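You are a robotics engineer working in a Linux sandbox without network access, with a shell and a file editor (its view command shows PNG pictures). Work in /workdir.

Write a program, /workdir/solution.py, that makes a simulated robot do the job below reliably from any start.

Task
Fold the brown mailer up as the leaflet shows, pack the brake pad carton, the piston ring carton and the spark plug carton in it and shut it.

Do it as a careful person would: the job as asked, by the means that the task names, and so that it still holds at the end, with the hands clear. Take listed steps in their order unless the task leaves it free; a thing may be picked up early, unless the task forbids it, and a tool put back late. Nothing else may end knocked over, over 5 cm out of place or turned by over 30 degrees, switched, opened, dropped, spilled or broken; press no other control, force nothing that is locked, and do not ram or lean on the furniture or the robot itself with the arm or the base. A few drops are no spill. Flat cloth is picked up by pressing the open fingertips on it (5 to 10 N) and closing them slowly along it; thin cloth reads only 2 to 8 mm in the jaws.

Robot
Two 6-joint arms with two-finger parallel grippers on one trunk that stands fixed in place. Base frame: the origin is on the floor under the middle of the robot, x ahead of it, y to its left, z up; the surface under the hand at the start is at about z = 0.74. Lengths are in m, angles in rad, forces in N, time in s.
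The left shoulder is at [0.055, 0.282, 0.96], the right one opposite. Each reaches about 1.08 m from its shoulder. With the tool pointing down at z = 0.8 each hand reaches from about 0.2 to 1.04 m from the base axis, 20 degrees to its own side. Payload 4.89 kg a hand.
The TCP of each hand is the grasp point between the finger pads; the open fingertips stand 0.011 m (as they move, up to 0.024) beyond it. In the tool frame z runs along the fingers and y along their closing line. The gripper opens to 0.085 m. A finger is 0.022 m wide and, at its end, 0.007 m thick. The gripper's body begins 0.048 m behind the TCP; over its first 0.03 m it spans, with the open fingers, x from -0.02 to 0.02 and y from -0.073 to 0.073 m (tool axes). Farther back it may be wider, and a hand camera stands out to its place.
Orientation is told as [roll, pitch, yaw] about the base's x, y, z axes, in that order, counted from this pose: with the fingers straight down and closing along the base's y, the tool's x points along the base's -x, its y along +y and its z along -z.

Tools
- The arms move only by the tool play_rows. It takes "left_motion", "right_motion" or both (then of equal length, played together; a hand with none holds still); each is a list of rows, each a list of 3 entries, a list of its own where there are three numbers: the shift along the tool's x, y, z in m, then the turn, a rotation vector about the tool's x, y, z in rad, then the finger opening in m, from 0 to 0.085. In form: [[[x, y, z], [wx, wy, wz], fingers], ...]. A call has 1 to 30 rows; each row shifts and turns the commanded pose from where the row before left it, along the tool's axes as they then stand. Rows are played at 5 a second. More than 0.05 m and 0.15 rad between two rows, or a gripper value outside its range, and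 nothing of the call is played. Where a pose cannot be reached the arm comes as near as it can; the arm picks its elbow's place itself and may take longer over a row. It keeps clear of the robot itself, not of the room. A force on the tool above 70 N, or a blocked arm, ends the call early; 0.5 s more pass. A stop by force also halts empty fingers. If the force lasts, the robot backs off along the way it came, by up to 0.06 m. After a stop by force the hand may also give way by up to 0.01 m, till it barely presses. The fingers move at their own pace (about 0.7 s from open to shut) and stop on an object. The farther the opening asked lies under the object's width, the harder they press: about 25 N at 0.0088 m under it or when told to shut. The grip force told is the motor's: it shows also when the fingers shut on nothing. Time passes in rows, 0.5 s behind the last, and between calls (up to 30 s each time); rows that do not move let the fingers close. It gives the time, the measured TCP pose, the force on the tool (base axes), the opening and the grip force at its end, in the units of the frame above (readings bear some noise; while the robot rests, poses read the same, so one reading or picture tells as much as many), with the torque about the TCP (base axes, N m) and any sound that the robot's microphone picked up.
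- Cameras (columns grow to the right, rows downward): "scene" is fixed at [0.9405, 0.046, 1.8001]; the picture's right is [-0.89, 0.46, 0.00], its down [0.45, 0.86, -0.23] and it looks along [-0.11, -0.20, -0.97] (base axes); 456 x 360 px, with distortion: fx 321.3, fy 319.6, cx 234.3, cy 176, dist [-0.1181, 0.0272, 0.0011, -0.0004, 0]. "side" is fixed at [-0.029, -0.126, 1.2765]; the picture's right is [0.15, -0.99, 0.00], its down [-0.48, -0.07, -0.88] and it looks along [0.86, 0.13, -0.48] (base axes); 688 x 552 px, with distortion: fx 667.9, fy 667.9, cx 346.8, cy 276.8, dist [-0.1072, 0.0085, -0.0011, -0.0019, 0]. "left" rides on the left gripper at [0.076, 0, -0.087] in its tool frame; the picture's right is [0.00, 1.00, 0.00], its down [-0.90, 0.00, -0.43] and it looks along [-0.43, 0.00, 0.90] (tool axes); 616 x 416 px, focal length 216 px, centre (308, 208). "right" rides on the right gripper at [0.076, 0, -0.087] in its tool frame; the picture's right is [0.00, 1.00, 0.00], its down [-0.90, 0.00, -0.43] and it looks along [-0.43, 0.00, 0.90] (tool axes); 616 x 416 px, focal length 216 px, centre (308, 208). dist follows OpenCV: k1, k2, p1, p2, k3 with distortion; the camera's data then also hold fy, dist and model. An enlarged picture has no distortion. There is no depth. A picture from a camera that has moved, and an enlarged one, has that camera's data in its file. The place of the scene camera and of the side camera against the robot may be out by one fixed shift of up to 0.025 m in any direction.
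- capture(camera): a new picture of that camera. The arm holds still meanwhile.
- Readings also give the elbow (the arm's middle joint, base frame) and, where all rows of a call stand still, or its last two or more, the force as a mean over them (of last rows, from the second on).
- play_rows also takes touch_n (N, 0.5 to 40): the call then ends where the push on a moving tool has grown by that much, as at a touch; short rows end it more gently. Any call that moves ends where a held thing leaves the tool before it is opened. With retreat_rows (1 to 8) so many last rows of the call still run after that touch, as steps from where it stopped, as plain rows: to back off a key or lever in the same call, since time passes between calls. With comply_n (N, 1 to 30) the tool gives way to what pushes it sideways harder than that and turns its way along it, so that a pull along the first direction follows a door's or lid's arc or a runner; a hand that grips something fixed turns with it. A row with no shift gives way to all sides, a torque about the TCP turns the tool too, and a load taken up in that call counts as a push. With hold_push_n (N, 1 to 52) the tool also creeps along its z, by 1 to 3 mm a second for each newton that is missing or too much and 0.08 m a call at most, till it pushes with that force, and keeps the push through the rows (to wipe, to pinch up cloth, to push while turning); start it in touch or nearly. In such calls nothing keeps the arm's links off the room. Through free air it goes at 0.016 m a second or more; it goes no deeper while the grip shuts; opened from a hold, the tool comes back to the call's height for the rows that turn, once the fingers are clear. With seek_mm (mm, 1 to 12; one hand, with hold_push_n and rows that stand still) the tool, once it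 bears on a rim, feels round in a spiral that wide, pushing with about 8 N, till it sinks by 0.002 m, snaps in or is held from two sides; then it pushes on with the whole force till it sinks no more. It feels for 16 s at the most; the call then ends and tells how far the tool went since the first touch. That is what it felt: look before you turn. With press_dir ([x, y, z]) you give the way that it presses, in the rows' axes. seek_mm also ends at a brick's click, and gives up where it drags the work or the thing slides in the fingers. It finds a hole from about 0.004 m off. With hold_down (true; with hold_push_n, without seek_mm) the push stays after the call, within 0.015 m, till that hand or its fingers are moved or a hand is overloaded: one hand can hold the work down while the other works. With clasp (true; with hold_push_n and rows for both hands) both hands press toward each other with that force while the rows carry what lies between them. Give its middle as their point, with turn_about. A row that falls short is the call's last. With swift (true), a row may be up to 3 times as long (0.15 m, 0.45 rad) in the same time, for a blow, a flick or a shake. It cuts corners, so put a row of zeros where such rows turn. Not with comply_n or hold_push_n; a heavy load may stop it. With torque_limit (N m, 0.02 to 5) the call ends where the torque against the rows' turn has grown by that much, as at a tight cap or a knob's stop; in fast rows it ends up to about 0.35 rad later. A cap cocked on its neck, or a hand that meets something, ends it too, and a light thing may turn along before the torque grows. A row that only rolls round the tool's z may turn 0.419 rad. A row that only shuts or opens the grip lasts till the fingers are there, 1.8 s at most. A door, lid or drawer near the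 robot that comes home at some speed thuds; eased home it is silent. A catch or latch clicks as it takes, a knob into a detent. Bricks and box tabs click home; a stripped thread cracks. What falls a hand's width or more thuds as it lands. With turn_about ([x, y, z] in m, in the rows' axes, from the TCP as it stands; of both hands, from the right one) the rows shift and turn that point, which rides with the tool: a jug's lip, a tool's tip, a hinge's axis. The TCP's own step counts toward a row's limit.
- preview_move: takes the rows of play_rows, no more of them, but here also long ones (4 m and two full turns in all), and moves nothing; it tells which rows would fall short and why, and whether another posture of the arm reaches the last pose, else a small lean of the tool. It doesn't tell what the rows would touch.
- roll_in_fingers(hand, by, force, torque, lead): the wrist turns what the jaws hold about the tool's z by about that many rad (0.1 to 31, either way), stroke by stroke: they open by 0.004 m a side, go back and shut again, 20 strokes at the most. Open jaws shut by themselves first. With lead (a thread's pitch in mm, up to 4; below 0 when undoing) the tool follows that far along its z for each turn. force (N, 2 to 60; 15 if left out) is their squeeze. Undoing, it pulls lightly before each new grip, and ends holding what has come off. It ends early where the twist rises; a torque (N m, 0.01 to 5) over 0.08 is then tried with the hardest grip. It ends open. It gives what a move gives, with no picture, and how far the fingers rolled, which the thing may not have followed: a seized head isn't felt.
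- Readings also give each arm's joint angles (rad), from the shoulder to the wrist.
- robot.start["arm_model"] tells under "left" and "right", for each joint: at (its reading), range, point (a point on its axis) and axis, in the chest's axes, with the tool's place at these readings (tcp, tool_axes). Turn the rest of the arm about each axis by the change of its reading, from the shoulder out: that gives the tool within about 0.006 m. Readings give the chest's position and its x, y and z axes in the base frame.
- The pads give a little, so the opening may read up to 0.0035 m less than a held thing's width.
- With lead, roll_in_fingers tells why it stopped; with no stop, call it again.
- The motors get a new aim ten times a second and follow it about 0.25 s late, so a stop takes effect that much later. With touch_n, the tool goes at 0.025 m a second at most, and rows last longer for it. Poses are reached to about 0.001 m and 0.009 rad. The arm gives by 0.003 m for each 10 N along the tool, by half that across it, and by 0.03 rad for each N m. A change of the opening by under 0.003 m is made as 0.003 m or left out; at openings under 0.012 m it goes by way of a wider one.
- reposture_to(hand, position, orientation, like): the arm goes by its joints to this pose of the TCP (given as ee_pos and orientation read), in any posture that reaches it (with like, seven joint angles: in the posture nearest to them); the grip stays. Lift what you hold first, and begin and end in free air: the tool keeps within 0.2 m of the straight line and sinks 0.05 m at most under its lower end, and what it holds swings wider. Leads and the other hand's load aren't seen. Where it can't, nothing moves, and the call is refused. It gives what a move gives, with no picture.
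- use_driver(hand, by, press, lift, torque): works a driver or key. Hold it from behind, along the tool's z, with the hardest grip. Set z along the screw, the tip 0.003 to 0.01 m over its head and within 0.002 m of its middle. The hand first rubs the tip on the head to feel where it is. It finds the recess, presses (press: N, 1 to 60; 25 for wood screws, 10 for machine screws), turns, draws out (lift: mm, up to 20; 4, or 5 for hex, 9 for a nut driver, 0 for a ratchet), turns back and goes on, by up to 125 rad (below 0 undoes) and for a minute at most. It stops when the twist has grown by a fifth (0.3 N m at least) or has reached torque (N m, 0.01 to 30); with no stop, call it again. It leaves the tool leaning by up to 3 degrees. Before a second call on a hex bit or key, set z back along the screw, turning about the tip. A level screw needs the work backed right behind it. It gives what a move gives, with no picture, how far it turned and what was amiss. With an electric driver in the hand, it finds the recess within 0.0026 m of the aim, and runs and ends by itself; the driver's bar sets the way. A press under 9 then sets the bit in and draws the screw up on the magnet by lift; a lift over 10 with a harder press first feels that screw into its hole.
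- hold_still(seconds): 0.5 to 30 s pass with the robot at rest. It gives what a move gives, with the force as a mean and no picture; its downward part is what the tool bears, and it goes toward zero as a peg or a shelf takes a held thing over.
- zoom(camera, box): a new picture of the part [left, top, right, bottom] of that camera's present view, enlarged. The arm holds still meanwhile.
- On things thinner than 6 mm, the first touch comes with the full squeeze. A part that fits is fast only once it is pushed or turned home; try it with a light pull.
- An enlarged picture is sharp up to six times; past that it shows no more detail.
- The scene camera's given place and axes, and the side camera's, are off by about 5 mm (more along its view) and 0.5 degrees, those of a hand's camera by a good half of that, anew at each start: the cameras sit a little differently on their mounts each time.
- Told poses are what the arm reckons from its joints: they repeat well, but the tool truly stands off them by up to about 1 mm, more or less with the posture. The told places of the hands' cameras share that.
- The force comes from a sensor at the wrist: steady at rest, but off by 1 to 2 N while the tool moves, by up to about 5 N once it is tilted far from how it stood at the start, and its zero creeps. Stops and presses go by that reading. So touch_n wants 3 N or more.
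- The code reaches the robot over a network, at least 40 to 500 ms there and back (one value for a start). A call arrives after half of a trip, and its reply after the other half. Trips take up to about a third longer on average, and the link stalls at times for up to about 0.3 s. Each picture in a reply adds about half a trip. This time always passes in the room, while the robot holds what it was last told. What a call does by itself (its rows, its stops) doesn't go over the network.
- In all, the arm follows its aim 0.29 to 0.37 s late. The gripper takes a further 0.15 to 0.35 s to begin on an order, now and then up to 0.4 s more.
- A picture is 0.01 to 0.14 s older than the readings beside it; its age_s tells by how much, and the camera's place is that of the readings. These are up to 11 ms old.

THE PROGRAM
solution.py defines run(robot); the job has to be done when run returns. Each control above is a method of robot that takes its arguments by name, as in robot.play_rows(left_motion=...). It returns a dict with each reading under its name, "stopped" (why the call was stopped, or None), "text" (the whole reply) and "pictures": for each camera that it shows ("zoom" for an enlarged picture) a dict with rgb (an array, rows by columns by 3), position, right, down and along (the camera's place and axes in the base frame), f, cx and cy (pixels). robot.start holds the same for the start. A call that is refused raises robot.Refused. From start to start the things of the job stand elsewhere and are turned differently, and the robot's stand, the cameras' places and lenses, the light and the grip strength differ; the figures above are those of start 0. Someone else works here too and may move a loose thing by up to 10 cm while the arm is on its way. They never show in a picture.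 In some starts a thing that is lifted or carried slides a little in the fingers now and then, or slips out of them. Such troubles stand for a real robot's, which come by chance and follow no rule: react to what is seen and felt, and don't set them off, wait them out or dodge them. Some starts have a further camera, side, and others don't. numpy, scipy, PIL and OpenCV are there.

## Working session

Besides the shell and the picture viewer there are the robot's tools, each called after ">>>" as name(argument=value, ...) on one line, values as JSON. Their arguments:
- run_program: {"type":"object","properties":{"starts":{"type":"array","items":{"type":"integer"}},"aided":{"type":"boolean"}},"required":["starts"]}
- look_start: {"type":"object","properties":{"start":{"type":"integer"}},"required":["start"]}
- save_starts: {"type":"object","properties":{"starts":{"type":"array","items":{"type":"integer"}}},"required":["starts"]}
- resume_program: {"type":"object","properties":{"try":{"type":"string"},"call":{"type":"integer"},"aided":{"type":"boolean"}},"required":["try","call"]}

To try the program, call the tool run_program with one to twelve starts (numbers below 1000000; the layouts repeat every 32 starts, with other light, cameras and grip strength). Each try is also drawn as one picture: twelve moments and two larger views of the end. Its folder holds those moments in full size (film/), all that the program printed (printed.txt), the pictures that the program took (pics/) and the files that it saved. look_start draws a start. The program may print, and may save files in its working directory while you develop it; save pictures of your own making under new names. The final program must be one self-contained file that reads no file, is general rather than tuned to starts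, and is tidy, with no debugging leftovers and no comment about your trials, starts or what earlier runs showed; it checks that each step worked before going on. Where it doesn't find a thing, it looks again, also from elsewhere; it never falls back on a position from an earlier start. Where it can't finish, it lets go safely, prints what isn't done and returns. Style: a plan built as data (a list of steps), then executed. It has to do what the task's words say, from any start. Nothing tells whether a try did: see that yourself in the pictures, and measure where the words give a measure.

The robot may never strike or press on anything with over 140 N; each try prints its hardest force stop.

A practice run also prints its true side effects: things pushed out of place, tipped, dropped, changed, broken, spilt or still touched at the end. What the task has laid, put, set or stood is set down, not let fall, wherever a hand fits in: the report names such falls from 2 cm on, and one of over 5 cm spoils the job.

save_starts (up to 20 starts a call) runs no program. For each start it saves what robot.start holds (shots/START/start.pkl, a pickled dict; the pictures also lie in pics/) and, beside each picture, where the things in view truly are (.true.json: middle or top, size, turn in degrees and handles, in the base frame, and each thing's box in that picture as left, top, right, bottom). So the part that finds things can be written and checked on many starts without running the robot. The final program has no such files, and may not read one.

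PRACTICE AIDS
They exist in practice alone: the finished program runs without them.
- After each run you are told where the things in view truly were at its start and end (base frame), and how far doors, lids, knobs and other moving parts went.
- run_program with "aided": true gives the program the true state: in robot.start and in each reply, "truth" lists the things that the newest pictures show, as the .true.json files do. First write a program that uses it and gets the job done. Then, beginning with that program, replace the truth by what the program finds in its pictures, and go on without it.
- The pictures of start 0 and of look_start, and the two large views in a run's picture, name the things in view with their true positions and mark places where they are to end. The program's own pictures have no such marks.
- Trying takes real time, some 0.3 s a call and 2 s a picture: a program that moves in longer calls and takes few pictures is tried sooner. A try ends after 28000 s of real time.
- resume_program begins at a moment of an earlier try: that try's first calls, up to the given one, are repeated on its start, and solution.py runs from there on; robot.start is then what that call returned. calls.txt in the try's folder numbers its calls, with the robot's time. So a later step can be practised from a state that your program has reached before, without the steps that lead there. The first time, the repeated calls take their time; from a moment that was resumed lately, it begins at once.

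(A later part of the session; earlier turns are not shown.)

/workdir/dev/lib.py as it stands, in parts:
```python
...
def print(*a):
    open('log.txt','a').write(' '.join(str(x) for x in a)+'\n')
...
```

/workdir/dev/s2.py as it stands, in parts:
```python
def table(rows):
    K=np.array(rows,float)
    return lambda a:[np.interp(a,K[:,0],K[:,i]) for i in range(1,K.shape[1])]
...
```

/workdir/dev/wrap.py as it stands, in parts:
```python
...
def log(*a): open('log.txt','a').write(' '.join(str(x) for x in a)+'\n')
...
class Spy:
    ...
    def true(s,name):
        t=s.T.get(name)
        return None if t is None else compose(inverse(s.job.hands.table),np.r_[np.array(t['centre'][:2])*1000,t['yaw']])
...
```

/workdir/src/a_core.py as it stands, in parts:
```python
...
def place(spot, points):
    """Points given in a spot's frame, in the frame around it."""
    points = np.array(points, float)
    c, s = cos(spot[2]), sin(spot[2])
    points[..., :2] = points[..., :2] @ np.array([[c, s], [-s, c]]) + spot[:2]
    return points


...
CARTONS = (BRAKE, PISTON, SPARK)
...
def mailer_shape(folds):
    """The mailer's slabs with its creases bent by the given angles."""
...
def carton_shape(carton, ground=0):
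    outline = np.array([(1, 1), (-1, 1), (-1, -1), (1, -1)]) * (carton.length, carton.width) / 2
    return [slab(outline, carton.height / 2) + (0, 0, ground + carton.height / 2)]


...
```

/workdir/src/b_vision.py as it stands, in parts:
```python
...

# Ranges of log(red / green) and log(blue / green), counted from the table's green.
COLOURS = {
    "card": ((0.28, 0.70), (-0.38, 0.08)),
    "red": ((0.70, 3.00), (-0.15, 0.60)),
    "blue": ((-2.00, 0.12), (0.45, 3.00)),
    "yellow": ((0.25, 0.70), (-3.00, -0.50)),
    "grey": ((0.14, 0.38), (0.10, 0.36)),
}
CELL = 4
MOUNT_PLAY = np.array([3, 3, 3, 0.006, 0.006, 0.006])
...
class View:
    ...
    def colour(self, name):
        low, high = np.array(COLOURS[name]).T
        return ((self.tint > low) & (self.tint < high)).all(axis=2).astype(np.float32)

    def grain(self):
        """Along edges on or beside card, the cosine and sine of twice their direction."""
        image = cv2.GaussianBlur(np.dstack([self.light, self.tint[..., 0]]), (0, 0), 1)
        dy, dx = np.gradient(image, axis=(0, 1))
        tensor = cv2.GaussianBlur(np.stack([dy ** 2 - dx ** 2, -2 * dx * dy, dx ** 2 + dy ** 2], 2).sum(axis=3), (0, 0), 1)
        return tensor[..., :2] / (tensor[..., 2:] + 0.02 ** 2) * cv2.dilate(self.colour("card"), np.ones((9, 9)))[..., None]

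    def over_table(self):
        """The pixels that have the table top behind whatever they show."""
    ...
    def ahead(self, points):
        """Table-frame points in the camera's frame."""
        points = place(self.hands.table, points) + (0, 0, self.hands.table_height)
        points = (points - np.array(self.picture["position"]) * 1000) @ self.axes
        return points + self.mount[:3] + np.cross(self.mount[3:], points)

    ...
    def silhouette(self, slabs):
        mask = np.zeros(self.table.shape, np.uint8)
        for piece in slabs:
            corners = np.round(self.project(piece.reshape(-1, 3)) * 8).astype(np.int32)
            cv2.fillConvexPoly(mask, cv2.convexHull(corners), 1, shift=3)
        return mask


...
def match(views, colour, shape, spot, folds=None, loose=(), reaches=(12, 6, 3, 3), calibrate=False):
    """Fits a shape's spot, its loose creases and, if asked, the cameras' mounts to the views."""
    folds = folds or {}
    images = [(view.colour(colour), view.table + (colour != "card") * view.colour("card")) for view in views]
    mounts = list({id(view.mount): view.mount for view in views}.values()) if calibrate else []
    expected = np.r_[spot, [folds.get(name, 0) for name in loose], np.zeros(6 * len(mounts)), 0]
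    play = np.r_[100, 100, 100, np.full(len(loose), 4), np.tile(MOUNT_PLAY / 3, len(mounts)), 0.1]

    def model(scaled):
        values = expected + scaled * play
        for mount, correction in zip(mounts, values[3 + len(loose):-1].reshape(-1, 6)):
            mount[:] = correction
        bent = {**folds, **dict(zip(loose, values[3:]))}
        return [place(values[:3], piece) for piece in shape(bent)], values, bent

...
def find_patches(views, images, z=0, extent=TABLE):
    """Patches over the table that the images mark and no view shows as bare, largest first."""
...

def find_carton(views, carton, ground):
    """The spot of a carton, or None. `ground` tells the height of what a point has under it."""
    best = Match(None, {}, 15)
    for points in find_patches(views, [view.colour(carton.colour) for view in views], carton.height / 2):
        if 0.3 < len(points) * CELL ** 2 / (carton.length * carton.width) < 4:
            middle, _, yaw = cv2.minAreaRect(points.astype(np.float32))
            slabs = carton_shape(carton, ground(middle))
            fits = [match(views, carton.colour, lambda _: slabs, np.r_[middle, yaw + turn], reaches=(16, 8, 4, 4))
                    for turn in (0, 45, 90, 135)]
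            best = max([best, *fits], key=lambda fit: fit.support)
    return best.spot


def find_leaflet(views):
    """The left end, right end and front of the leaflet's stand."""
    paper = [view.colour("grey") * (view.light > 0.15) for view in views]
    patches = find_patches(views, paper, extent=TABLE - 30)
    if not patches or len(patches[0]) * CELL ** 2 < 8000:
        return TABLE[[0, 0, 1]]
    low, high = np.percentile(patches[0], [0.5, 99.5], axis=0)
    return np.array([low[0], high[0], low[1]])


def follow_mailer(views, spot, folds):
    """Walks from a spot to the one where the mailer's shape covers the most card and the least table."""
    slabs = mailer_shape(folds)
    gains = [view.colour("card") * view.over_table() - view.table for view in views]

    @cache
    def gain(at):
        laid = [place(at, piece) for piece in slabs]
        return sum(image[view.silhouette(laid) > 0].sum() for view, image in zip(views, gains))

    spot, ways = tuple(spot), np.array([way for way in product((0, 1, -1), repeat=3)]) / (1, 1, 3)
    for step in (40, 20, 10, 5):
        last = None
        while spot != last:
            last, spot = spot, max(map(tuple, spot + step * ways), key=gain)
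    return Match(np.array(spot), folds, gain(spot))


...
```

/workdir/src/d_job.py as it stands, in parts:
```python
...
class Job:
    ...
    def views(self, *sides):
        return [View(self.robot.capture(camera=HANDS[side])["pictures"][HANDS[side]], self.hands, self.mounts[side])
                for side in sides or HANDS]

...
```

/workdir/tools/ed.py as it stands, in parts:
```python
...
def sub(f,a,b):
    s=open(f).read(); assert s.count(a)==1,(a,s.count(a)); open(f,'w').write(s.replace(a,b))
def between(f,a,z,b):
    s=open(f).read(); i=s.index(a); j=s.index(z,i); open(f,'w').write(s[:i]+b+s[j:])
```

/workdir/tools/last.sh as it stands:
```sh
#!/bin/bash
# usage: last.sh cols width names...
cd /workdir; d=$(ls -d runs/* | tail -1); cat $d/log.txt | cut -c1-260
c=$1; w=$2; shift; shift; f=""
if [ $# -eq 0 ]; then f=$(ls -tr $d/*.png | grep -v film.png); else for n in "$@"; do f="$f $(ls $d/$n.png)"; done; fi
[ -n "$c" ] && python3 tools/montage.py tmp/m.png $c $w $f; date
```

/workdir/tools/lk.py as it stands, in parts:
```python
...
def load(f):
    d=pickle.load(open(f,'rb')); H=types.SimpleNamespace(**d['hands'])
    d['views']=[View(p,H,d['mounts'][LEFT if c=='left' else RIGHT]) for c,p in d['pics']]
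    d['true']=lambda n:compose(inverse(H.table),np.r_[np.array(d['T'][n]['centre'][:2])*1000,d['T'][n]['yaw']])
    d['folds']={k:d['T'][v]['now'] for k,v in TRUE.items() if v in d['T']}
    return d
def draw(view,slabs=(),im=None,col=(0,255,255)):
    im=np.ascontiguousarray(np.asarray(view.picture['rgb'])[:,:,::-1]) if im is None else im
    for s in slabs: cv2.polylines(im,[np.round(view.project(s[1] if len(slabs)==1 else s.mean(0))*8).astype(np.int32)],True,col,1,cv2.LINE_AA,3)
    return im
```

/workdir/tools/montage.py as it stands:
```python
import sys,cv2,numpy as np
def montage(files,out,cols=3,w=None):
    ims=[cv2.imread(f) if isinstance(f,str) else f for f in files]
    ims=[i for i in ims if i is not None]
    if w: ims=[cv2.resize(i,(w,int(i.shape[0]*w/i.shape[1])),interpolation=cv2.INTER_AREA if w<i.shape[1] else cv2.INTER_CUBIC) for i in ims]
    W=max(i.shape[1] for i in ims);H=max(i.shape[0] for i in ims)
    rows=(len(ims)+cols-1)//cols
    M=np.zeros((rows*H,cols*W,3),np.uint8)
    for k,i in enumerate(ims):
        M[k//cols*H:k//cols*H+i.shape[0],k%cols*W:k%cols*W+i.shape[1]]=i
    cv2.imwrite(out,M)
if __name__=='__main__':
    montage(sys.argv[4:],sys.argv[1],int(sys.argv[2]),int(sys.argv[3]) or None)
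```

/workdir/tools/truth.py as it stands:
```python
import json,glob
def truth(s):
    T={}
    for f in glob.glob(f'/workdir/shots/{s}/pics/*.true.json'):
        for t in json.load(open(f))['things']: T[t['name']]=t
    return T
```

>>> resume_program(try="051_start4", call=136, aided=true)

```text
start 4: the program ran to its end; ended at 492 s after 93 calls; force stops 0; side effects: none; picture: runs/052_start4/film.png
truly, at the start (base frame, m): brown mailer middle [0.633, -0.188, 0.741], turned -47.0 degrees; brake pad carton middle [0.471, 0.099, 0.751], turned 166.0 degrees; brown mailer inside top [0.636, -0.185, 0.743], turned -47.0 degrees; piston ring carton middle [0.753, 0.129, 0.749], turned 156.0 degrees; spark plug carton middle [0.861, -0.26, 0.752], turned -55.0 degrees; brown mailer left back ear middle [0.611, -0.043, 0.741], turned to 0.0 degrees (shut 90.0, open 0.0); brown mailer left inner wall middle [0.507, -0.054, 0.741], turned to 0.0 degrees (shut 90.0, open 0.0); brown mailer left lid wing middle [0.684, 0.007, 0.741], turned to 0.0 degrees (shut 90.0, open 0.0); brown mailer front wall middle [0.571, -0.247, 0.741], turned to 0.0 degrees (shut 90.0, open 0.0); brown mailer left wall top middle [0.527, -0.076, 0.741], turned to 0.0 degrees (shut 90.0, open 0.0); brown mailer left outer wall middle [0.547, -0.097, 0.741], turned to -0.0 degrees (shut 90.0, open 0.0); brown mailer right front ear middle [0.655, -0.334, 0.741], turned to -0.0 degrees (shut 90.0, open 0.0); brown mailer left front ear middle [0.489, -0.158, 0.741], turned to -0.0 degrees (shut 90.0, open 0.0); brown mailer right outer wall middle [0.719, -0.279, 0.741], turned to -0.0 degrees (shut 90.0, open 0.0); brown mailer right wall top middle [0.74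, -0.301, 0.741], turned to 0.0 degrees (shut 90.0, open 0.0); brown mailer lid middle [0.756, -0.072, 0.741], turned to -0.0 degrees (shut 90.0, open 0.0)
truly, at the end (base frame, m): brown mailer middle [0.609, -0.225, 0.741], turned -45.0 degrees; brake pad carton middle [0.642, -0.254, 0.754], turned -134.0 degrees; brown mailer inside top [0.612, -0.222, 0.743], turned -45.0 degrees; piston ring carton middle [0.591, -0.204, 0.752], turned 134.0 degrees; spark plug carton middle [0.892, -0.32, 0.752], turned -135.0 degrees; brown mailer front wall middle [0.567, -0.267, 0.768], turned to 89.4 degrees (shut 90.0, open 0.0); brown mailer left front ear middle [0.519, -0.181, 0.767], turned to 89.5 degrees (shut 90.0, open 0.0); brown mailer right lid wing middle [0.726, -0.259, 0.854], turned to 0.0 degrees (shut 90.0, open 0.0); brown mailer left wall top middle [0.542, -0.157, 0.794], turned to 90.8 degrees (shut 90.0, open 0.0); brown mailer left inner wall middle [0.545, -0.16, 0.768], turned to 88.4 degrees (shut 90.0, open 0.0); brown mailer left outer wall middle [0.54, -0.155, 0.768], turned to 89.5 degrees (shut 90.0, open 0.0); brown mailer left lid wing middle [0.575, -0.11, 0.854], turned to 9.3 degrees (shut 90.0, open 0.0); brown mailer left back ear middle [0.566, -0.134, 0.767], turned to 89.5 degrees (shut 90.0, open 0.0); brown mailer lid middle [0.652, -0.183, 0.852], turned to 0.3 degrees (shut 90.0, open 0.0); brown mailer right wall top middle [0.676, -0.293, 0.795], turned to 89.1 degrees (shut 90.0, open 0.0); brown mailer tuck flap middle [0.652, -0.183, 0.932], turned to -0.0 degrees (shut 90.0, open 0.0)
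truly, parts that move: brown mailer left back ear turns from 90 (shut) to 0 (open) degrees: 0 at the start, 0 to 90 on the way, 89.5 at the end; brown mailer left inner wall turns from 90 (shut) to 0 (open) degrees: 0 at the start, 0 to 88.5 on the way, 88.4 at the end; brown mailer left lid wing turns from 90 (shut) to 0 (open) degrees: 0 at the start, 0 to 9.3 on the way, 9.3 at the end; brown mailer front wall turns from 90 (shut) to 0 (open) degrees: 0 at the start, 0 to 89.4 on the way, 89.4 at the end; brown mailer left wall top turns from 90 (shut) to 0 (open) degrees: 0 at the start, 0 to 92.4 on the way, 90.8 at the end; brown mailer left outer wall turns from 90 (shut) to 0 (open) degrees: -0 at the start, -0 to 90.4 on the way, 89.5 at the end; brown mailer right front ear turns from 90 (shut) to 0 (open) degrees: -0 at the start, -0 to 90.1 on the way, 89.5 at the end; brown mailer left front ear turns from 90 (shut) to 0 (open) degrees: -0 at the start, -0 to 90 on the way, 89.5 at the end
Stopped: a pose is out of reach.
Not done: pack the piston ring carton; pack the spark plug carton; fold the lid's right wing; fold the lid's left wing; fold the tuck flap; shut the lid.
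```

```bash
cd /workdir && tools/last.sh 2>/dev/null
```

```text
#137 pick_up L -323,132,58.3 F0,0,1 g76.4 | F=88 B=89 LFE=90 RFE=90 LBE=90 RBE=90 LO=90 LT=91 LI=88 RO=90 RT=89 RI=90 LW=9
  cartons#138 yellow err -3,19,1 red err -1,2,0
#139 pick_up L -321,132,27.7 F-0,0,1 g76.4 | 
#140 pick_up L -320,132,5.6 F0,0,1 g76.4 | 
#141 pick_up L -321,131,6.2 F-0,-0,1 g52.1/30N | bra@-320,131,-148z11
#142 pick_up L -321,131,47.6 F-0,0,-1 g52.1/30N | bra@-321,132,-148z53
#143 carry_in L 28,3,46.6 F0,0,-1 g52.1/30N | bra@27,4,-90z52
#144 set_down L 30,3,12.6 F-0,1,-1 g52.1/31N ERR1,-0,4 | bra@29,5,-90z18 >> the left forearm leant on something, up to 11 N
#145 set_down L 30,3,13.0 F-0,1,1 g56.3 ERR1,-0,4 | bra@29,5,-90z14 >> the left forearm leant on something, up to 12 N
#146 set_down L 28,3,85.5 F-0,0,1 g56.3 |  >> the left forearm leant on something, up to 12 N
#147 view_of_inside L -1,-9,100.9 F1,0,1 g60.5 | 
  cartons#148 yellow err 0,-2,1 red err 0,-0,1
#149 push L -16,5,36.3 F-0,-0,1 g0.0 | 
#150 push L -15,5,19.1 F0,-0,1 g0.0 | 
#151 push L 5,5,19.3 F0,-0,1 g0.0 | @6,1,-0 bra@44,4,-90z14
#152 push L 5,5,85.7 F0,0,0 g0.0 | 
#153 view_of_inside L -1,-10,100.5 F-0,0,1 g59.9 | 
  cartons#154 yellow err 0,-2,1 red err 1,-2,1
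#155 push L 0,3,36.1 F-0,0,1 g0.0 | 
#156 push L 0,3,19.3 F-0,0,0 g0.0 | 
#157 push L 6,3,19.3 F0,0,0 g0.0 | bra@46,3,-89z14
#158 push L 5,3,85.7 F0,0,-0 g0.0 | 
#159 view_of_inside L -1,-10,101.3 F0,0,1 g60.8 | 
  cartons#160 yellow err 0,-1,2 red err 2,-0,0
#161 push L 3,3,35.8 F0,1,1 g0.0 | 
#162 push L 3,3,18.9 F-0,0,1 g0.0 | 
#163 push L 5,4,19.3 F0,0,1 g0.0 | 
#164 push L 5,4,86.0 F-0,0,0 g0.0 | 
#165 view_of_inside L -1,-10,101.6 F1,1,0 g59.9 | 
  cartons#166 yellow err 1,-1,1 red err 1,-0,0
#167 push L 3,4,36.2 F0,-0,1 g0.0 | 
#168 push L 4,4,19.0 F-0,0,1 g0.0 | 
#169 push L 6,4,19.2 F0,0,1 g0.0 | 
#170 push L 6,4,85.8 F-0,1,-0 g0.0 | 
!! Trouble the brake pad carton does not come to lie in its place
#171 let_go L 5,-6,155.1 F-0,0,0 g0.0 | 
#172 let_go R 230,62,199.4 F0,-1,0 g0.0 | 
#173 stand_by L -215,62,131.3 F0,0,2 g0.0 R 215,60,130.2 F-0,-1,1 g0.0 | 
  see#175 err 0.2,-0.9,-0.6 -> 273 LO=86(90) RO=85(90)
#176 view_of_inside L -1,-11,99.8 F-0,0,1 g60.5 | 
  cartons#177 yellow err -0,-2,2 red err 1,0,-0
#178 push L 5,3,34.4 F-0,-0,0 g0.0 | 
#179 push L 5,3,17.1 F-0,0,1 g0.0 | 
#180 push L 6,3,17.6 F-0,-0,1 g0.0 | @1,1,1 bra@42,4,-89z14
#181 push L 6,3,84.9 F-0,0,0 g0.0 | 
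#182 view_of_inside L -0,-11,99.1 F-0,0,0 g59.9 | 
  cartons#183 yellow err -1,-2,2 red err 2,-4,1
#184 stand_by L -215,59,129.5 F-0,0,1 g0.0 R 215,60,129.9 F1,-0,1 g0.0 | 
  see#186 err 0.5,-0.8,-0.6 -> 266 LO=86(90) RO=85(90)
== 9 pack the brake pad carton #136-186 t409 F=89 B=89 LFE=90 RFE=90 LBE=90 RBE=90 LO=90 LT=91 LI=88 RO=90 RT=89 RI=90 LW=9 @-1,1,1
#187 pick_up L -150,351,56.1 F-0,-0,1 g80.4 | 
  cartons#188 blue err 0,-0,0
#189 pick_up L -150,352,24.9 F-0,1,1 g80.4 | 
#190 pick_up L -150,352,4.7 F0,0,1 g80.4 | 
#191 pick_up L -150,352,4.6 F-0,0,1 g54.9/33N | 
#192 pick_up L -150,352,46.7 F-0,1,-0 g54.9/32N | pis@-153,351,-158z51
#193 carry_in L -27,3,43.5 F-0,0,1 g54.9/34N | pis@-30,3,180z41 tilt1
#194 set_down L -26,3,14.3 F0,0,2 g54.9/33N ERR-1,-0,7 | pis@-28,3,180z13 tilt1 >> touch
#195 set_down L -26,3,14.6 F-0,1,1 g59.9 | bra@43,3,-88z14
#196 set_down L -26,3,85.4 F-0,0,1 g59.9 | 
#197 view_of_inside L -1,-10,100.0 F-1,1,1 g59.9 | 
  cartons#198 yellow err -0,-1,2 red err 1,1,0 blue err 2,1,1
#199 push L 21,3,35.5 F-0,0,1 g0.0 | 
#200 push L 21,3,26.0 F-0,0,2 g0.0 ERR-0,-0,12 |  >> touch
!! Trouble there is no room for a finger beside the piston ring carton
#201 let_go L 21,-6,95.2 F-0,0,1 g0.0 | 
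#202 let_go R 230,60,197.9 F0,-1,1 g0.0 | 
#203 stand_by L -213,62,129.9 F-1,0,1 g0.0 R 215,60,130.0 F-1,-1,1 g0.0 | 
  see#205 err 0.7,-0.7,-0.4 -> 266 LO=86(90) RO=85(90)
#206 view_of_inside L -0,-11,100.5 F-1,-0,0 g59.9 | 
  cartons#207 yellow err -0,-2,1 red err 1,-1,-1
!! Trouble the piston ring carton is not in the box
#208 let_go L -1,-20,169.4 F0,-0,-0 g59.9 | 
#209 let_go R 229,60,198.5 F-0,-1,1 g0.0 | 
#210 stand_by L -216,60,129.7 F-1,0,1 g0.0 R 215,60,130.0 F1,-1,1 g0.0 | 
  see#212 err 0.8,-0.7,-0.4 -> 257 LO=86(90) RO=85(90)
#213 view_of_inside L 0,-11,100.7 F-1,1,1 g60.8 | 
  cartons#214 blue err 2,1,-0
#215 stand_by L -215,60,130.5 F-0,0,1 g0.0 R 215,60,129.8 F0,-1,1 g0.0 | 
  see#217 err 0.7,-0.8,-0.4 -> 249 LO=86(90) RO=85(90)
#218 view_of_inside L 0,-10,98.9 F-0,0,1 g59.6 | 
  cartons#219 yellow err -0,-2,2 red err 1,-1,-0 blue err 7,-140,2
#220 stand_by L -215,60,129.7 F-1,-0,1 g0.0 R 215,60,129.9 F0,-1,1 g0.0 | 
  see#222 err 0.9,-0.9,-0.5 -> 258 LO=86(90) RO=85(90)
#223 pick_up L -21,-138,56.7 F-1,1,0 g80.1 | 
  cartons#224
!! Trouble the piston ring carton is no longer where it was
#225 let_go L -21,-148,126.3 F-0,1,0 g80.1 | 
#226 let_go R 229,60,198.4 F0,-1,1 g0.0 | 
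#227 stand_by L -65,-148,125.9 F-0,0,0 g80.1 ERR155,-210,-15 R 229,61,198.0 F-0,-0,2 g0.0 ERR14,1,68 |  >> left hand out of reach, approached as far as the arm can: row 3 (row 3: the arm would meet the other arm; shor
!! Trouble a pose is out of reach
== 10 pack the piston ring carton #186-227 t489 F=89 B=89 LFE=90 RFE=90 LBE=90 RBE=90 LO=90 LT=91 LI=88 RO=90 RT=89 RI=90 LW=9 @-1,1,1
#228 let_go L -65,-146,114.2 F-1,0,1 g84.8 | 
#229 let_go L -65,-148,127.2 F-1,0,0 g84.8 ERR-0,8,-56 |  >> left hand out of reach, approached as far as the arm can: row 1 (row 1: the arm would meet the other arm; shor
!! Trouble a pose is out of reach
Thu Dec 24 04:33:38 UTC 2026
```

```bash
cd /workdir && cat tools/lk.py tmp/v1.py tools/col.py tools/dry.py tools/ed.py; ls runs/052_start4
```

```text
"""helpers to load saved looks"""
import sys,glob,pickle,types,os,time
exec(compile(''.join(open(f).read() for f in sorted(glob.glob('/workdir/src/*.py'))),'sol','exec'))
np.set_printoptions(precision=1,suppress=True,linewidth=220)
TRUE={'front':'front wall','back':'back wall','lid':'lid','tuck':'tuck flap',**{f'{s} {a}':f'{s} {b}' for s in('left','right') for a,b in(('front ear',)*2,('back ear',)*2,('wall','outer wall'),('rim','wall top'),('lining','inner wall'),('wing','lid wing'))}}
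def load(f):
    d=pickle.load(open(f,'rb')); H=types.SimpleNamespace(**d['hands'])
    d['views']=[View(p,H,d['mounts'][LEFT if c=='left' else RIGHT]) for c,p in d['pics']]
    d['true']=lambda n:compose(inverse(H.table),np.r_[np.array(d['T'][n]['centre'][:2])*1000,d['T'][n]['yaw']])
    d['folds']={k:d['T'][v]['now'] for k,v in TRUE.items() if v in d['T']}
    return d
def draw(view,slabs=(),im=None,col=(0,255,255)):
    im=np.ascontiguousarray(np.asarray(view.picture['rgb'])[:,:,::-1]) if im is None else im
    for s in slabs: cv2.polylines(im,[np.round(view.project(s[1] if len(slabs)==1 else s.mean(0))*8).astype(np.int32)],True,col,1,cv2.LINE_AA,3)
    return im
exec(open('/workdir/tools/lk.py').read())
rows=[]
for f in sys.argv[1:]:
    d=load(f); rows.append(np.hstack([draw(v) for v in d['views']]))
cv2.imwrite('/workdir/tmp/m.png',np.vstack(rows))
import sys,glob,numpy as np
exec(''.join(open(f).read() for f in sorted(glob.glob('/workdir/src/*.py'))))
np.set_printoptions(precision=0,suppress=True,linewidth=200)
def boxes(gap):
    h=gap/2; o=tip_offset(gap)-24.3
    B={}
    for w in(-1,1):
        s=lambda a,b:sorted((w*a,w*b))
        B[f'pad{w}']=([-11,11],s(h,h+6.5),[-37,0]); B[f'back{w}']=([-7,7],s(h+6,h+12.5),[-42,-6]); B[f'knuckle{w}']=([-14,14],s(h+7,h+31),[-55,-43]); B[f'link{w}']=([-14,14],s(20,46+h*.6),[-75,-62])
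    B['coupler']=([-20,20],[-61,61],[-100-o,-80-o]); B['palm']=([-30,30],[-35,35],[-124-o,-85-o]); B['body']=([-36,36],[-36,36],[-230-o,-124-o]); B['cam']=([63,96],[-20,20],[-138-o,-106-o]); B['box']=([-53,-33],[-15,15],[-150-o,-110-o])
    return B
def cloud(folds):
    out={}
    for n,sl in zip(PANELS,mailer_shape(folds)):
        m=sl.mean(0); c=m.mean(0); e=np.linspace(m,np.roll(m,1,axis=0),30).reshape(-1,3)
        out[n]=np.concatenate([c+(e-c)*k for k in np.linspace(.05,1,16)])
    return out
def clear(pose,folds,lim=8,skip=()):
    A=tool_axes(pose); r=[]
    for n,P in cloud(folds).items():
        q=(P-pose[:3])@A; best=(99,'')
        for bn,b in boxes(pose[6]).items():
            if (n,bn[:3]) in skip: continue
            b=np.array(b,float); d=np.maximum(b[:,0]-q,q-b[:,1]); dist=np.where((d<0).all(1),d.max(1),np.linalg.norm(np.maximum(d,0),axis=1)).min()-1.5
            best=min(best,(dist,bn))
        if best[0]<lim: r.append(f'{n}/{best[1]}:{best[0]:.0f}')
    return ' '.join(r)
def arms(pl,pr,table=(0,0,-45),work=(580,273,0)):
    f=compose(table,work); l,r=(arm_spheres(s,shifted(place_pose(f,p),z=740)) for s,p in((LEFT,pl),(RIGHT,pr)))
    return round((cdist(l[0][:,:3],r[0][:,:3])-l[0][:,3:]-r[0][:,3]).min()),round(l[1]),round(r[1])
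"""dry run of src/*.py on true layouts. usage: dry.py START...   env ALL=1, STEPS=n"""
import sys,os,pickle,time,glob,types
sys.path[:0]=['/workdir/tools']
import fake as F
from scipy.spatial import cKDTree
exec(compile(''.join(open(f).read() for f in sorted(glob.glob('/workdir/src/*.py'))),'sol','exec'))
np.set_printoptions(precision=0,suppress=True,linewidth=200)
L=pickle.load(open('/workdir/tools/layouts.pkl','rb')); LOW=[]
def surface(slabs):
    P=[]
    for s in slabs:
        r=np.linspace(s[1],np.roll(s[1],1,0),25).reshape(-1,3); P.append(np.linspace(r,s[1].mean(0),8).reshape(-1,3))
    return np.vstack(P)
class Dry:
    class Refused(Exception): pass
    def __init__(s,st):
        s.start=pickle.load(open(f'/workdir/shots/{st}/start.pkl','rb')); s.t=s.n=0
        s.P={h:[np.array(s.start[h+'_ee_pos'])*1000,Rotation.from_euler('xyz',s.start[h+'_orientation']).as_matrix()@F.R0,85] for h in('left','right')}
    def play_rows(s,left_motion=None,right_motion=None,**kw):
        M={h:m for h,m in(('left',left_motion),('right',right_motion)) if m}; s.n+=1; W=dict(reach=999,q7=999,hands=999,fixed=999,mailer=999,carton=999); stop=None
        site=s.job.site; H=s.job.hands; T=lambda p:place(inverse(H.table),p[:,:3])-(0,0,740)
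        f=sys._getframe(1); names=[]
        while f:
            if f.f_code.co_name not in('move','move_both','hold_down','ease_off','<module>','perform','run','attempt','main'): names.append(f.f_code.co_name+':'+str(f.f_lineno))
            f=f.f_back
        mt=cKDTree(place(site.mailer,surface(mailer_shape(site.folds)))); ct=cKDTree(np.vstack([place(sp,surface(carton_shape(c))) for c,sp in site.cartons.items()]))
        for i in range(len(next(iter(M.values())))):
            s.t+=.2; C={}; G={}
            for side,h in HANDS.items():
                p,R,g=s.P[h]
                if h in M:
                    d,w,g=M[h][i]; assert np.linalg.norm(d)<=.05 and np.linalg.norm(w)<=.15 and 0<=g<=.085,(d,w,g)
                    p=p+R@np.array(d)*1000; R=R@Rotation.from_rotvec(w).as_matrix(); g=g*1000+H.squeeze[side]
                    z=(p+R[:,2]*F.tipoff(g))[2]-11*abs(R[2,0])
                    if 'touch_n' in kw and z<740: stop='touch'; p=p+(0,0,740-z)
                    s.P[h]=[p,R,g]
                m,q7,c=F.ik(h,p,R); C[h]=F.capp(c); G[h]=p+F.grip(g)[::3]@R.T
                if h in M:
                    g_=T(G[h])
                    for k,v in dict(reach=m,q7=175-abs(q7),fixed=min(site.clearance(g_).min(),(site.clearance(T(C[h]))-C[h][:,3]).min()),mailer=mt.query(g_,distance_upper_bound=40)[0].min(),carton=ct.query(g_,distance_upper_bound=40)[0].min()).items(): W[k]=min(W[k],v)
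                    if s.index in range(2,9): LOW.append(place(inverse(site.mailer),g_[g_[:,2]<34]))
            d=cKDTree(G['left']).query(G['right'],distance_upper_bound=60)[0].min()
            for a,b in(('left','right'),('right','left')): d=min(d,(cKDTree(G[a]).query(C[b][:,:3])[0]-C[b][:,3]).min())
            d=min(d,(cdist(C['left'][:,:3],C['right'][:,:3])-C['left'][:,None,3]-C['right'][None,:,3]).min()); W['hands']=min(W['hands'],d)
            if stop: break
        s.t+=.8; fn=names[0].split(':')[0]
        bad=W['reach']<15 or W['q7']<5 or W['hands']<20 or W['fixed']<14 or W['carton']<6 and fn not in('pick_up','set_down','pack','park','push','carry_in') and s.index<10 or W['mailer']<2.5 and fn in('stand_by','views_from')
        if bad or os.environ.get('ALL'): print(f'  #{s.n} t{s.t:.0f}','<'.join(names[:2]),*[f'{k} {v:.0f}' for k,v in W.items() if v<40])
        r=dict(s.start); r.update(text='click',stopped=stop,time=s.t)
        for h,(p,R,g) in s.P.items(): r[h+'_ee_pos']=list(p/1000); r[h+'_orientation']=list(Rotation.from_matrix(R@F.R0).as_euler('xyz')); r[h+'_finger_gap']=max(g,2)/1000
        return r
def main(st,layout=None):
    l=layout or L[st]; rob=Dry(st); job=rob.job=Job(rob); site=job.site
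    job.hands.table=l['table']; site.leaflet=l['leaflet']; site.mailer=l['spots']['brown mailer']; site.cartons={c:l['spots'][c.name] for c in CARTONS}
    true=dict(site.cartons); job.views=lambda *a:[]; job.see_mailer=lambda v,b=():site.folds.update(b)
    def sc(*a): true.update(site.cartons); site.cartons.update(true); return []
    job.see_cartons=sc; ps=job.push
    job.push=lambda side,c,st,x:(ps(side,c,st,x),site.cartons.update({c:compose(site.mailer,(x,3,-90))}))
    site.work=site.work_spot(); out=[]; t=time.time(); print(st,place((0,0,45),l['table'][:2]),site.mailer,'work',site.work[0])
    sl,pk,gr=job.slide,job.park,site.grasp
    job.slide=lambda h,sp:(out.append(f"slide{[(round(v[0][0]),round(v[0][1]),*v[1:]) for v in h.values()]}->{sp[-1]}"),sl(h,sp))
    job.park=lambda c,r:(pk(c,r),out.append(f'park {c.colour}->{site.cartons[c][:2]}'))
    def g2(*a):
        g=gr(*a); t=f'{g.carton.colour}:{g.lean},{g.tilt},+{g.opening-g.carton.width}'
        if t not in out and (g.lean>8 or g.tilt or g.opening-g.carton.width<20): out.append(t)
        return g
    site.grasp=g2; rob.index=0
    job.views_from(LOOKOUTS[0]); job.views_of_blank()
    try:
        for rob.index,step in list(enumerate(PLAN))[1:int(os.environ.get('STEPS',99))]:
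            e=job.perform(step)
            if e: raise e
    except Trouble as e: print('  TROUBLE',e)
    print('   ',*out,'| calls',rob.n,'time',round(rob.t),'cpu',round(time.time()-t))
if __name__=='__main__':
    for a in sys.argv[1:]: main(int(a))
    if LOW: pickle.dump(np.vstack(LOW),open('/workdir/tmp/low.pkl','wb'))
A,B,C,D=('/workdir/src/'+n+'.py' for n in('a_core','b_vision','c_plan','d_job'))
def sub(f,a,b):
    s=open(f).read(); assert s.count(a)==1,(a,s.count(a)); open(f,'w').write(s.replace(a,b))
def between(f,a,z,b):
    s=open(f).read(); i=s.index(a); j=s.index(z,i); open(f,'w').write(s[:i]+b+s[j:])
calls.txt
film
film.png
log.txt
look_138.pkl
look_148.pkl
look_154.pkl
look_160.pkl
look_166.pkl
look_175.pkl
look_177.pkl
look_183.pkl
look_186.pkl
look_188.pkl
look_198.pkl
look_205.pkl
look_207.pkl
look_212.pkl
look_214.pkl
look_217.pkl
look_219.pkl
look_222.pkl
look_224.pkl
pics
printed.txt
solution.py
state_10_186.pkl
state_9_136.pkl
```

```bash
cd /workdir && cat > tmp/v2.py <<'E'
exec(open('/workdir/tools/lk.py').read())
rows=[]
for f in sys.argv[1:]:
    d=load(f); v=d['views'][0]
    m=np.dstack([v.colour('blue'),v.colour('card')*.5+v.table*.25,v.colour('red')])*255
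    rows.append(np.hstack([draw(v),m.astype(np.uint8)]))
cv2.imwrite('/workdir/tmp/m.png',np.vstack(rows))
E
python3 tmp/v2.py runs/052_start4/look_207.pkl runs/052_start4/look_219.pkl
```

```text
(no output)
```

View /workdir/tmp/m.png

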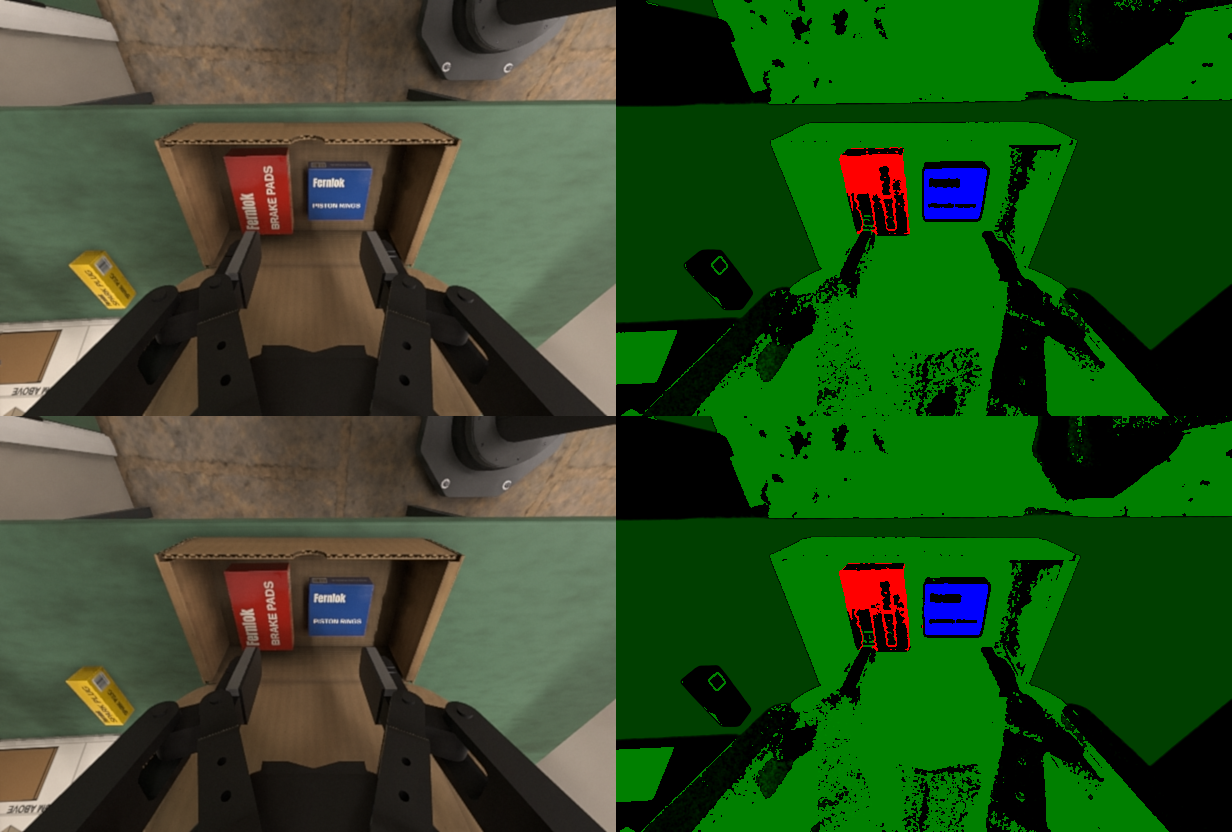

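```bash
cd /workdir && cat > tmp/c1.py <<'E'
exec(open('/workdir/tools/lk.py').read())
import json
W=700; im=np.full((W,W,3),255,np.uint8)
def px(t): return np.clip(np.round(np.c_[(t[:,0]+1.2)*200,(1.6-t[:,1])*200]).astype(int),0,W-1)
P={k:[] for k in('red','blue','yellow','card','table','grip')}
def add(v,T,true,folds):
    H=v.hands; occ=np.zeros(v.table.shape,np.uint8); occ[225:,60:560]=1
    m=v.silhouette([place(true('brown mailer'),s) for s in mailer_shape(folds)]) if 'brown mailer' in T else occ*0
    for c in CARTONS:
        if c.name in T:
            s=v.silhouette([place(true(c.name),carton_shape(c,T[c.name]['centre'][2]*1000-740-c.height/2)[0])]); m=m&(1-cv2.dilate(s,np.ones((13,13))))
            s=cv2.erode(s,np.ones((7,7)))&(1-occ); P[c.colour].append(v.tint[s>0][::7])
    m=cv2.erode(m,np.ones((13,13)))&(1-occ); P['card'].append(v.tint[m>0][::60]); P['grip'].append(v.tint[370:410,270:350].reshape(-1,2)[::30])
for f in glob.glob('/workdir/runs/05[12]*/look_*.pkl')+glob.glob('/workdir/runs/044*/look_00*.pkl')+glob.glob('/workdir/runs/044*/look_01*.pkl'):
    d=load(f)
    for v in d['views']: add(v,d['T'],d['true'],d['folds'])
for k,col in dict(card=(40,90,140),grip=(120,120,120),red=(0,0,255),blue=(255,0,0),yellow=(0,200,220)).items():
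    q=px(np.vstack(P[k])); im[q[:,1],q[:,0]]=col
for k,((a,b),(c,e)) in COLOURS.items():
    q=px(np.array([[a,c],[b,e]])); cv2.rectangle(im,tuple(map(int,q[0])),tuple(map(int,q[1])),(0,160,0),1)
cv2.imwrite('/workdir/tmp/m.png',im)
E
python3 tmp/c1.py
```

```text
(no output)
```

View /workdir/tmp/m.png

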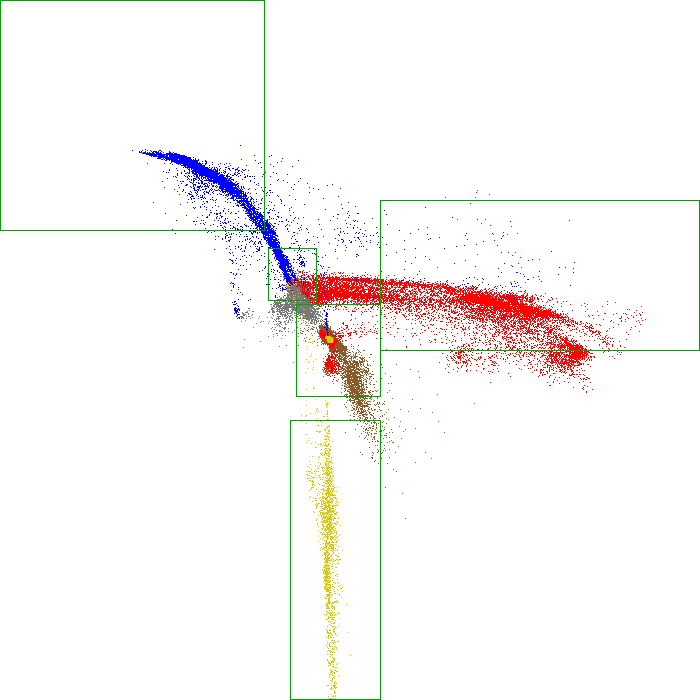

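```bash
cd /workdir && cat > tools/t_cart.py <<'E'
exec(open('/workdir/tools/lk.py').read())
from multiprocessing import Pool
def one(f):
    d=load(f); o=[]
    for c in CARTONS:
        if c.name not in d['T'] or 'brown mailer' not in d['T']: continue
        t=d['true'](c.name); g=round(d['T'][c.name]['centre'][2]*1000-740-c.height/2)
        s=find_carton(d['views'],c,lambda _:g); m=90 if c.length==c.width else 180
        near=min(np.linalg.norm(v.ahead(np.r_[t[:2],10])) for v in d['views'])
        if s is None: o.append((c.colour,near,None,g))
        else: o.append((c.colour,near,np.r_[s[:2]-t[:2],(s[2]-t[2]+m/2)%m-m/2],g))
    return f,d['caller'],o
fs=[f for p in sys.argv[1:] for f in sorted(glob.glob(f'/workdir/runs/{p}/look_*.pkl'))]
fs=[f for f in fs if (d:=pickle.load(open(f,'rb')))['caller'] in('pick_up','view_of_inside','views_from') and d['step']>0]
with Pool(4) as p: R=p.map(one,fs)
E=[]
for f,c,o in R:
    for col,near,e,g in o:
        if near<260 and e is not None: E.append(e)
        if near<260 and (e is None or np.abs(e).max()>2.5) or e is not None and np.abs(e).max()>12: print(f[14:],c,col,round(near),'in' if g else '',e)
print(len(E),'near fits rms',np.sqrt(np.mean(np.square(E),0)))
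E
python3 tools/t_cart.py '044*' '05[12]*'
cat > tmp/e.py <<'E'
exec(open('/workdir/tools/ed.py').read())
between(B,'# Ranges of log','CELL = 4','''# Ranges of r = log(red / green), b = log(blue / green) and r + b / 2, counted from the table's green.
COLOURS = {
    "card": ((0.28, 0.90), (-0.90, 0.08), (0.20, 0.56)),
    "red": ((0.50, 3.00), (-0.45, 0.45), (0.62, 3.00)),
    "blue": ((-2.00, 0.16), (0.42, 3.00), (-2.00, 3.00)),
    "yellow": ((0.25, 0.90), (-3.00, -0.45), (-2.00, 0.16)),
    "grey": ((0.14, 0.38), (0.10, 0.36), (0.00, 1.00)),
}
''')
sub(B,'''        return ((self.tint > low) & (self.tint < high)).all(axis=2).astype(np.float32)
''','''        values = self.tint @ np.float32([[1, 0, 1], [0, 1, 0.5]])
        return ((values > low) & (values < high)).all(axis=2).astype(np.float32)

    def thing_and_ground(self, colour):
        """The pixels of a thing, and those of what it may lie on."""
        if colour == "card":
            return self.colour(colour), self.table
        thing, ground = (cv2.dilate(image, np.ones((3, 3))) for image in (self.colour(colour), self.table + self.colour("card")))
        return thing, ground * (1 - thing)
''')
sub(B,'''[(view.colour(colour), view.table + (colour != "card") * view.colour("card")) for view in views]''','[view.thing_and_ground(colour) for view in views]')
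sub(B,'''            best = max([best, *fits], key=lambda fit: fit.support)''','''            best = max([best] + [fit for fit in fits if np.linalg.norm(fit.spot[:2] - middle) < 35], key=lambda fit: fit.support)''')
E
python3 tmp/e.py; echo; python3 tools/t_cart.py '044*' '05[12]*'
```

```text
044_start0/look_009.pkl pick_up red 204  None
044_start0/look_009.pkl pick_up blue 158  [ 4.4  0.1 -0.2]
044_start0/look_011.pkl pick_up red 205  None
044_start0/look_011.pkl pick_up yellow 564  [16.6 29.7 64.2]
044_start0/look_024.pkl pick_up yellow 602  [  7.  -44.6  24.7]
044_start6/look_022.pkl pick_up blue 267  [ 0.4 38.4  0.9]
052_start4/look_138.pkl pick_up yellow 691  [-3.3 19.1  1.1]
052_start4/look_183.pkl view_of_inside red 218 in [ 1.6 -3.6  0.6]
052_start4/look_207.pkl view_of_inside blue 214 in None
052_start4/look_219.pkl view_of_inside blue 213 in [   7.2 -139.8    1.5]
23 near fits rms [ 2.1 29.2  0.6]

044_start0/look_009.pkl pick_up red 204  None
044_start0/look_009.pkl pick_up blue 158  [ 4.4  0.3 -0.1]
044_start0/look_011.pkl pick_up red 205  None
044_start0/look_024.pkl pick_up red 159  [ -0.3  23.1 -89.7]
044_start0/look_024.pkl pick_up yellow 602  [-27.7  -9.3   8.6]
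044_start4/look_009.pkl pick_up yellow 161  None
052_start4/look_224.pkl pick_up red 275 in [ 3.  68.4 -2.9]
23 near fits rms [ 1.4  4.9 18.7]
```

```bash
cd /workdir && cat > tmp/v2.py <<'E'
exec(open('/workdir/tools/lk.py').read())
rows=[]
for f in sys.argv[1:]:
    d=load('/workdir/runs/'+f+'.pkl'); v=d['views'][0]; y=v.colour('yellow')
    m=np.dstack([v.colour('blue'),np.maximum(y,v.colour('card')*.5+v.table*.25),np.maximum(y,v.colour('red'))])*255
    im=draw(v)
    for c in CARTONS:
        s=find_carton([v],c,lambda _:0)
        if s is not None: draw(v,[place(s,carton_shape(c)[0])],im,(255,255,255))
    rows.append(np.hstack([im[60:320],m.astype(np.uint8)[60:320]]))
cv2.imwrite('/workdir/tmp/m.png',np.vstack(rows))
E
python3 tmp/v2.py 044_start0/look_009 044_start0/look_024 044_start4/look_009
```

```text
(no output)
```

View /workdir/tmp/m.png

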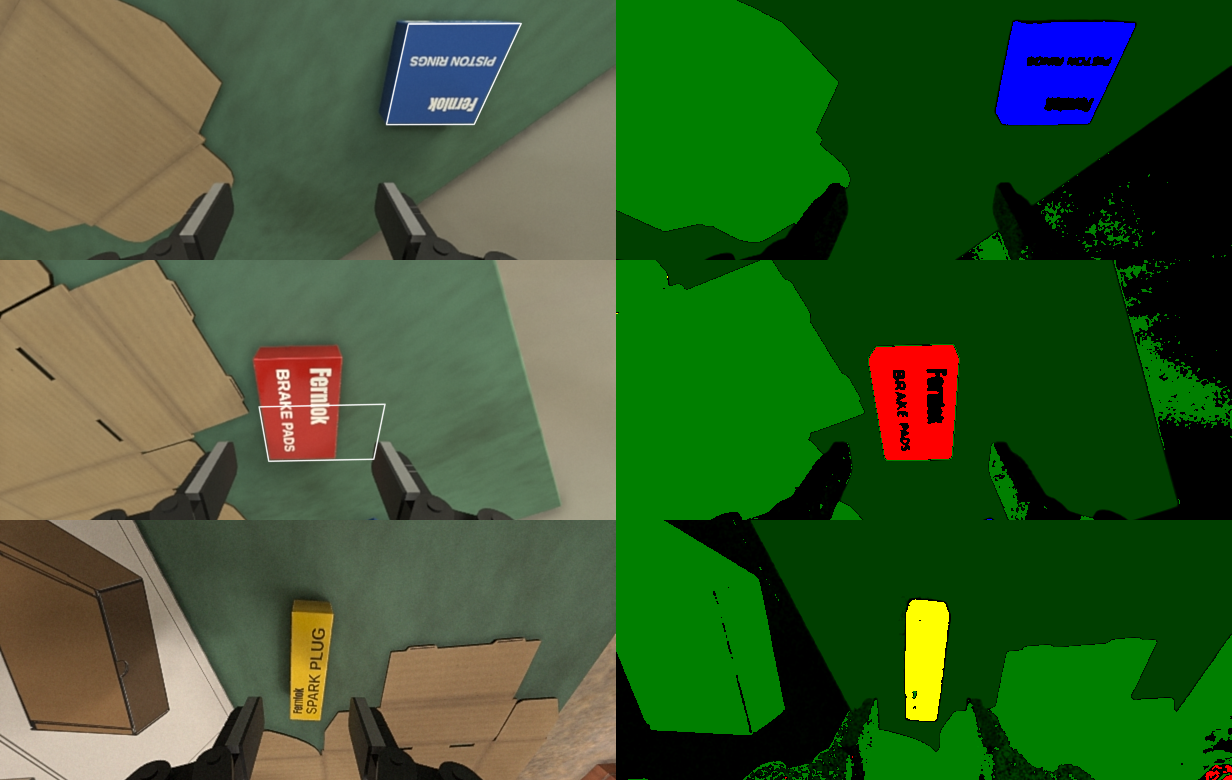

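```bash
cd /workdir && cat > tmp/e.py <<'E'
exec(open('/workdir/tools/ed.py').read())
between(B,'''        if colour == "card":
            return self.colour(colour), self.table''','''    def grain''','''        thing, ground = self.colour(colour), self.table
        if colour != "card":
            ground = cv2.dilate(ground + self.colour("card"), np.ones((5, 5))) * (1 - thing)
        return thing, ground

''')
sub(B,'len(mounts)), 0.1]','len(mounts)), 0.1 if colour == "card" else 0.5]')
between(B,'def find_carton(','def find_leaflet','''def cover(views, images, slabs, spot):
    """The sum of the images' pixels that a shape covers in the views."""
    laid = [place(spot, piece) for piece in slabs]
    return sum(image[view.silhouette(laid) > 0].sum() for view, image in zip(views, images))


def find_carton(views, carton, ground):
    """The spot of a carton, or None. `ground` tells the height of what a point has under it."""
    images = [view.colour(carton.colour) for view in views]
    best, most = None, 0
    for points in find_patches(views, images, carton.height / 2):
        if 0.3 < len(points) * CELL ** 2 / (carton.length * carton.width) < 4:
            middle, _, yaw = cv2.minAreaRect(points.astype(np.float32))
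            slabs = carton_shape(carton, ground(middle))
            for turn in (0, 45, 90, 135):
                fit = match(views, carton.colour, lambda _: slabs, np.r_[middle, yaw + turn], reaches=(16, 8, 4, 4))
                covered = cover(views, [image - 0.3 for image in images], slabs, fit.spot)
                if fit.support > 15 and covered > most:
                    best, most = fit.spot, covered
    return best


''')
between(B,'''    slabs = mailer_shape(folds)
    gains =''','''    spot, ways =''','''    images = [view.colour("card") * view.over_table() - view.table for view in views]
    gain = cache(partial(cover, views, images, mailer_shape(folds)))
''')
E
python3 tmp/e.py; python3 tools/t_cart.py '044*' '05[12]*'; cat tools/t_surv.py
```

```text
044_start0/look_009.pkl pick_up red 204  None
044_start0/look_009.pkl pick_up blue 158  [ 4.5  0.2 -0.1]
044_start0/look_011.pkl pick_up red 205  None
044_start0/look_011.pkl pick_up yellow 564  [21.  26.2 64.2]
044_start0/look_024.pkl pick_up yellow 602  [  4.9 -50.1  20. ]
052_start4/look_138.pkl pick_up yellow 691  [  7.3  23.6 -10.3]
052_start4/look_224.pkl pick_up red 275 in [ 3.3 68.9 -3.4]
24 near fits rms [1.3 0.8 0.4]
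import sys,pickle,time,types,glob; sys.path[:0]=['/workdir','/workdir/tools']
exec(open('/workdir/src/a_core.py').read()+open('/workdir/src/b_vision.py').read())
from truth import truth
from montage import montage
np.set_printoptions(precision=1,suppress=True,linewidth=200)
ims=[]
for f in sorted(glob.glob('runs/043_*/views.pkl')):
    i=int(f.split('start')[1].split('/')[0]); T=truth(i); t=time.time()
    d=pickle.load(open(f'shots/{i}/start.pkl','rb')); H=Hands(types.SimpleNamespace(start=d))
    H.table=find_table(View(d['pictures']['scene'],H,np.zeros(6))); M={n:np.zeros(6) for n in('left','right')}
    V=[View(p,H,M[n]) for n,p in pickle.load(open(f,'rb'))]
    def err(s,n,m=360):
        if s is None: return None
        b=compose(H.table,s); return np.r_[b[:2]-np.array(T[n]['centre'][:2])*1000,(b[2]-T[n]['yaw']+m/2)%m-m/2]
    s=find_blank(V[:2]); fit=match(V,'card',mailer_shape,s,calibrate=True)
    o=[err(s,'brown mailer'),err(fit.spot,'brown mailer'),fit.support]+[err(find_carton(V,c),c.name,90 if c is PISTON else 180) for c in CARTONS]
    H.table=compose(H.table,find_corner(V))
    print(i,o[1],[round(float(np.hypot(*e[:2]))) for e in o[3:]],place((0,0,45),H.table[:2]),round(H.table[2],2),find_leaflet(V),round(time.time()-t,1))
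    if i in(10,27): ims+=[v.picture['rgb'][:,:,::-1] for v in V]; print(M['left']*[1,1,1,57,57,57],M['right']*[1,1,1,57,57,57])
montage(ims,'tmp/m.png',4,400)
```

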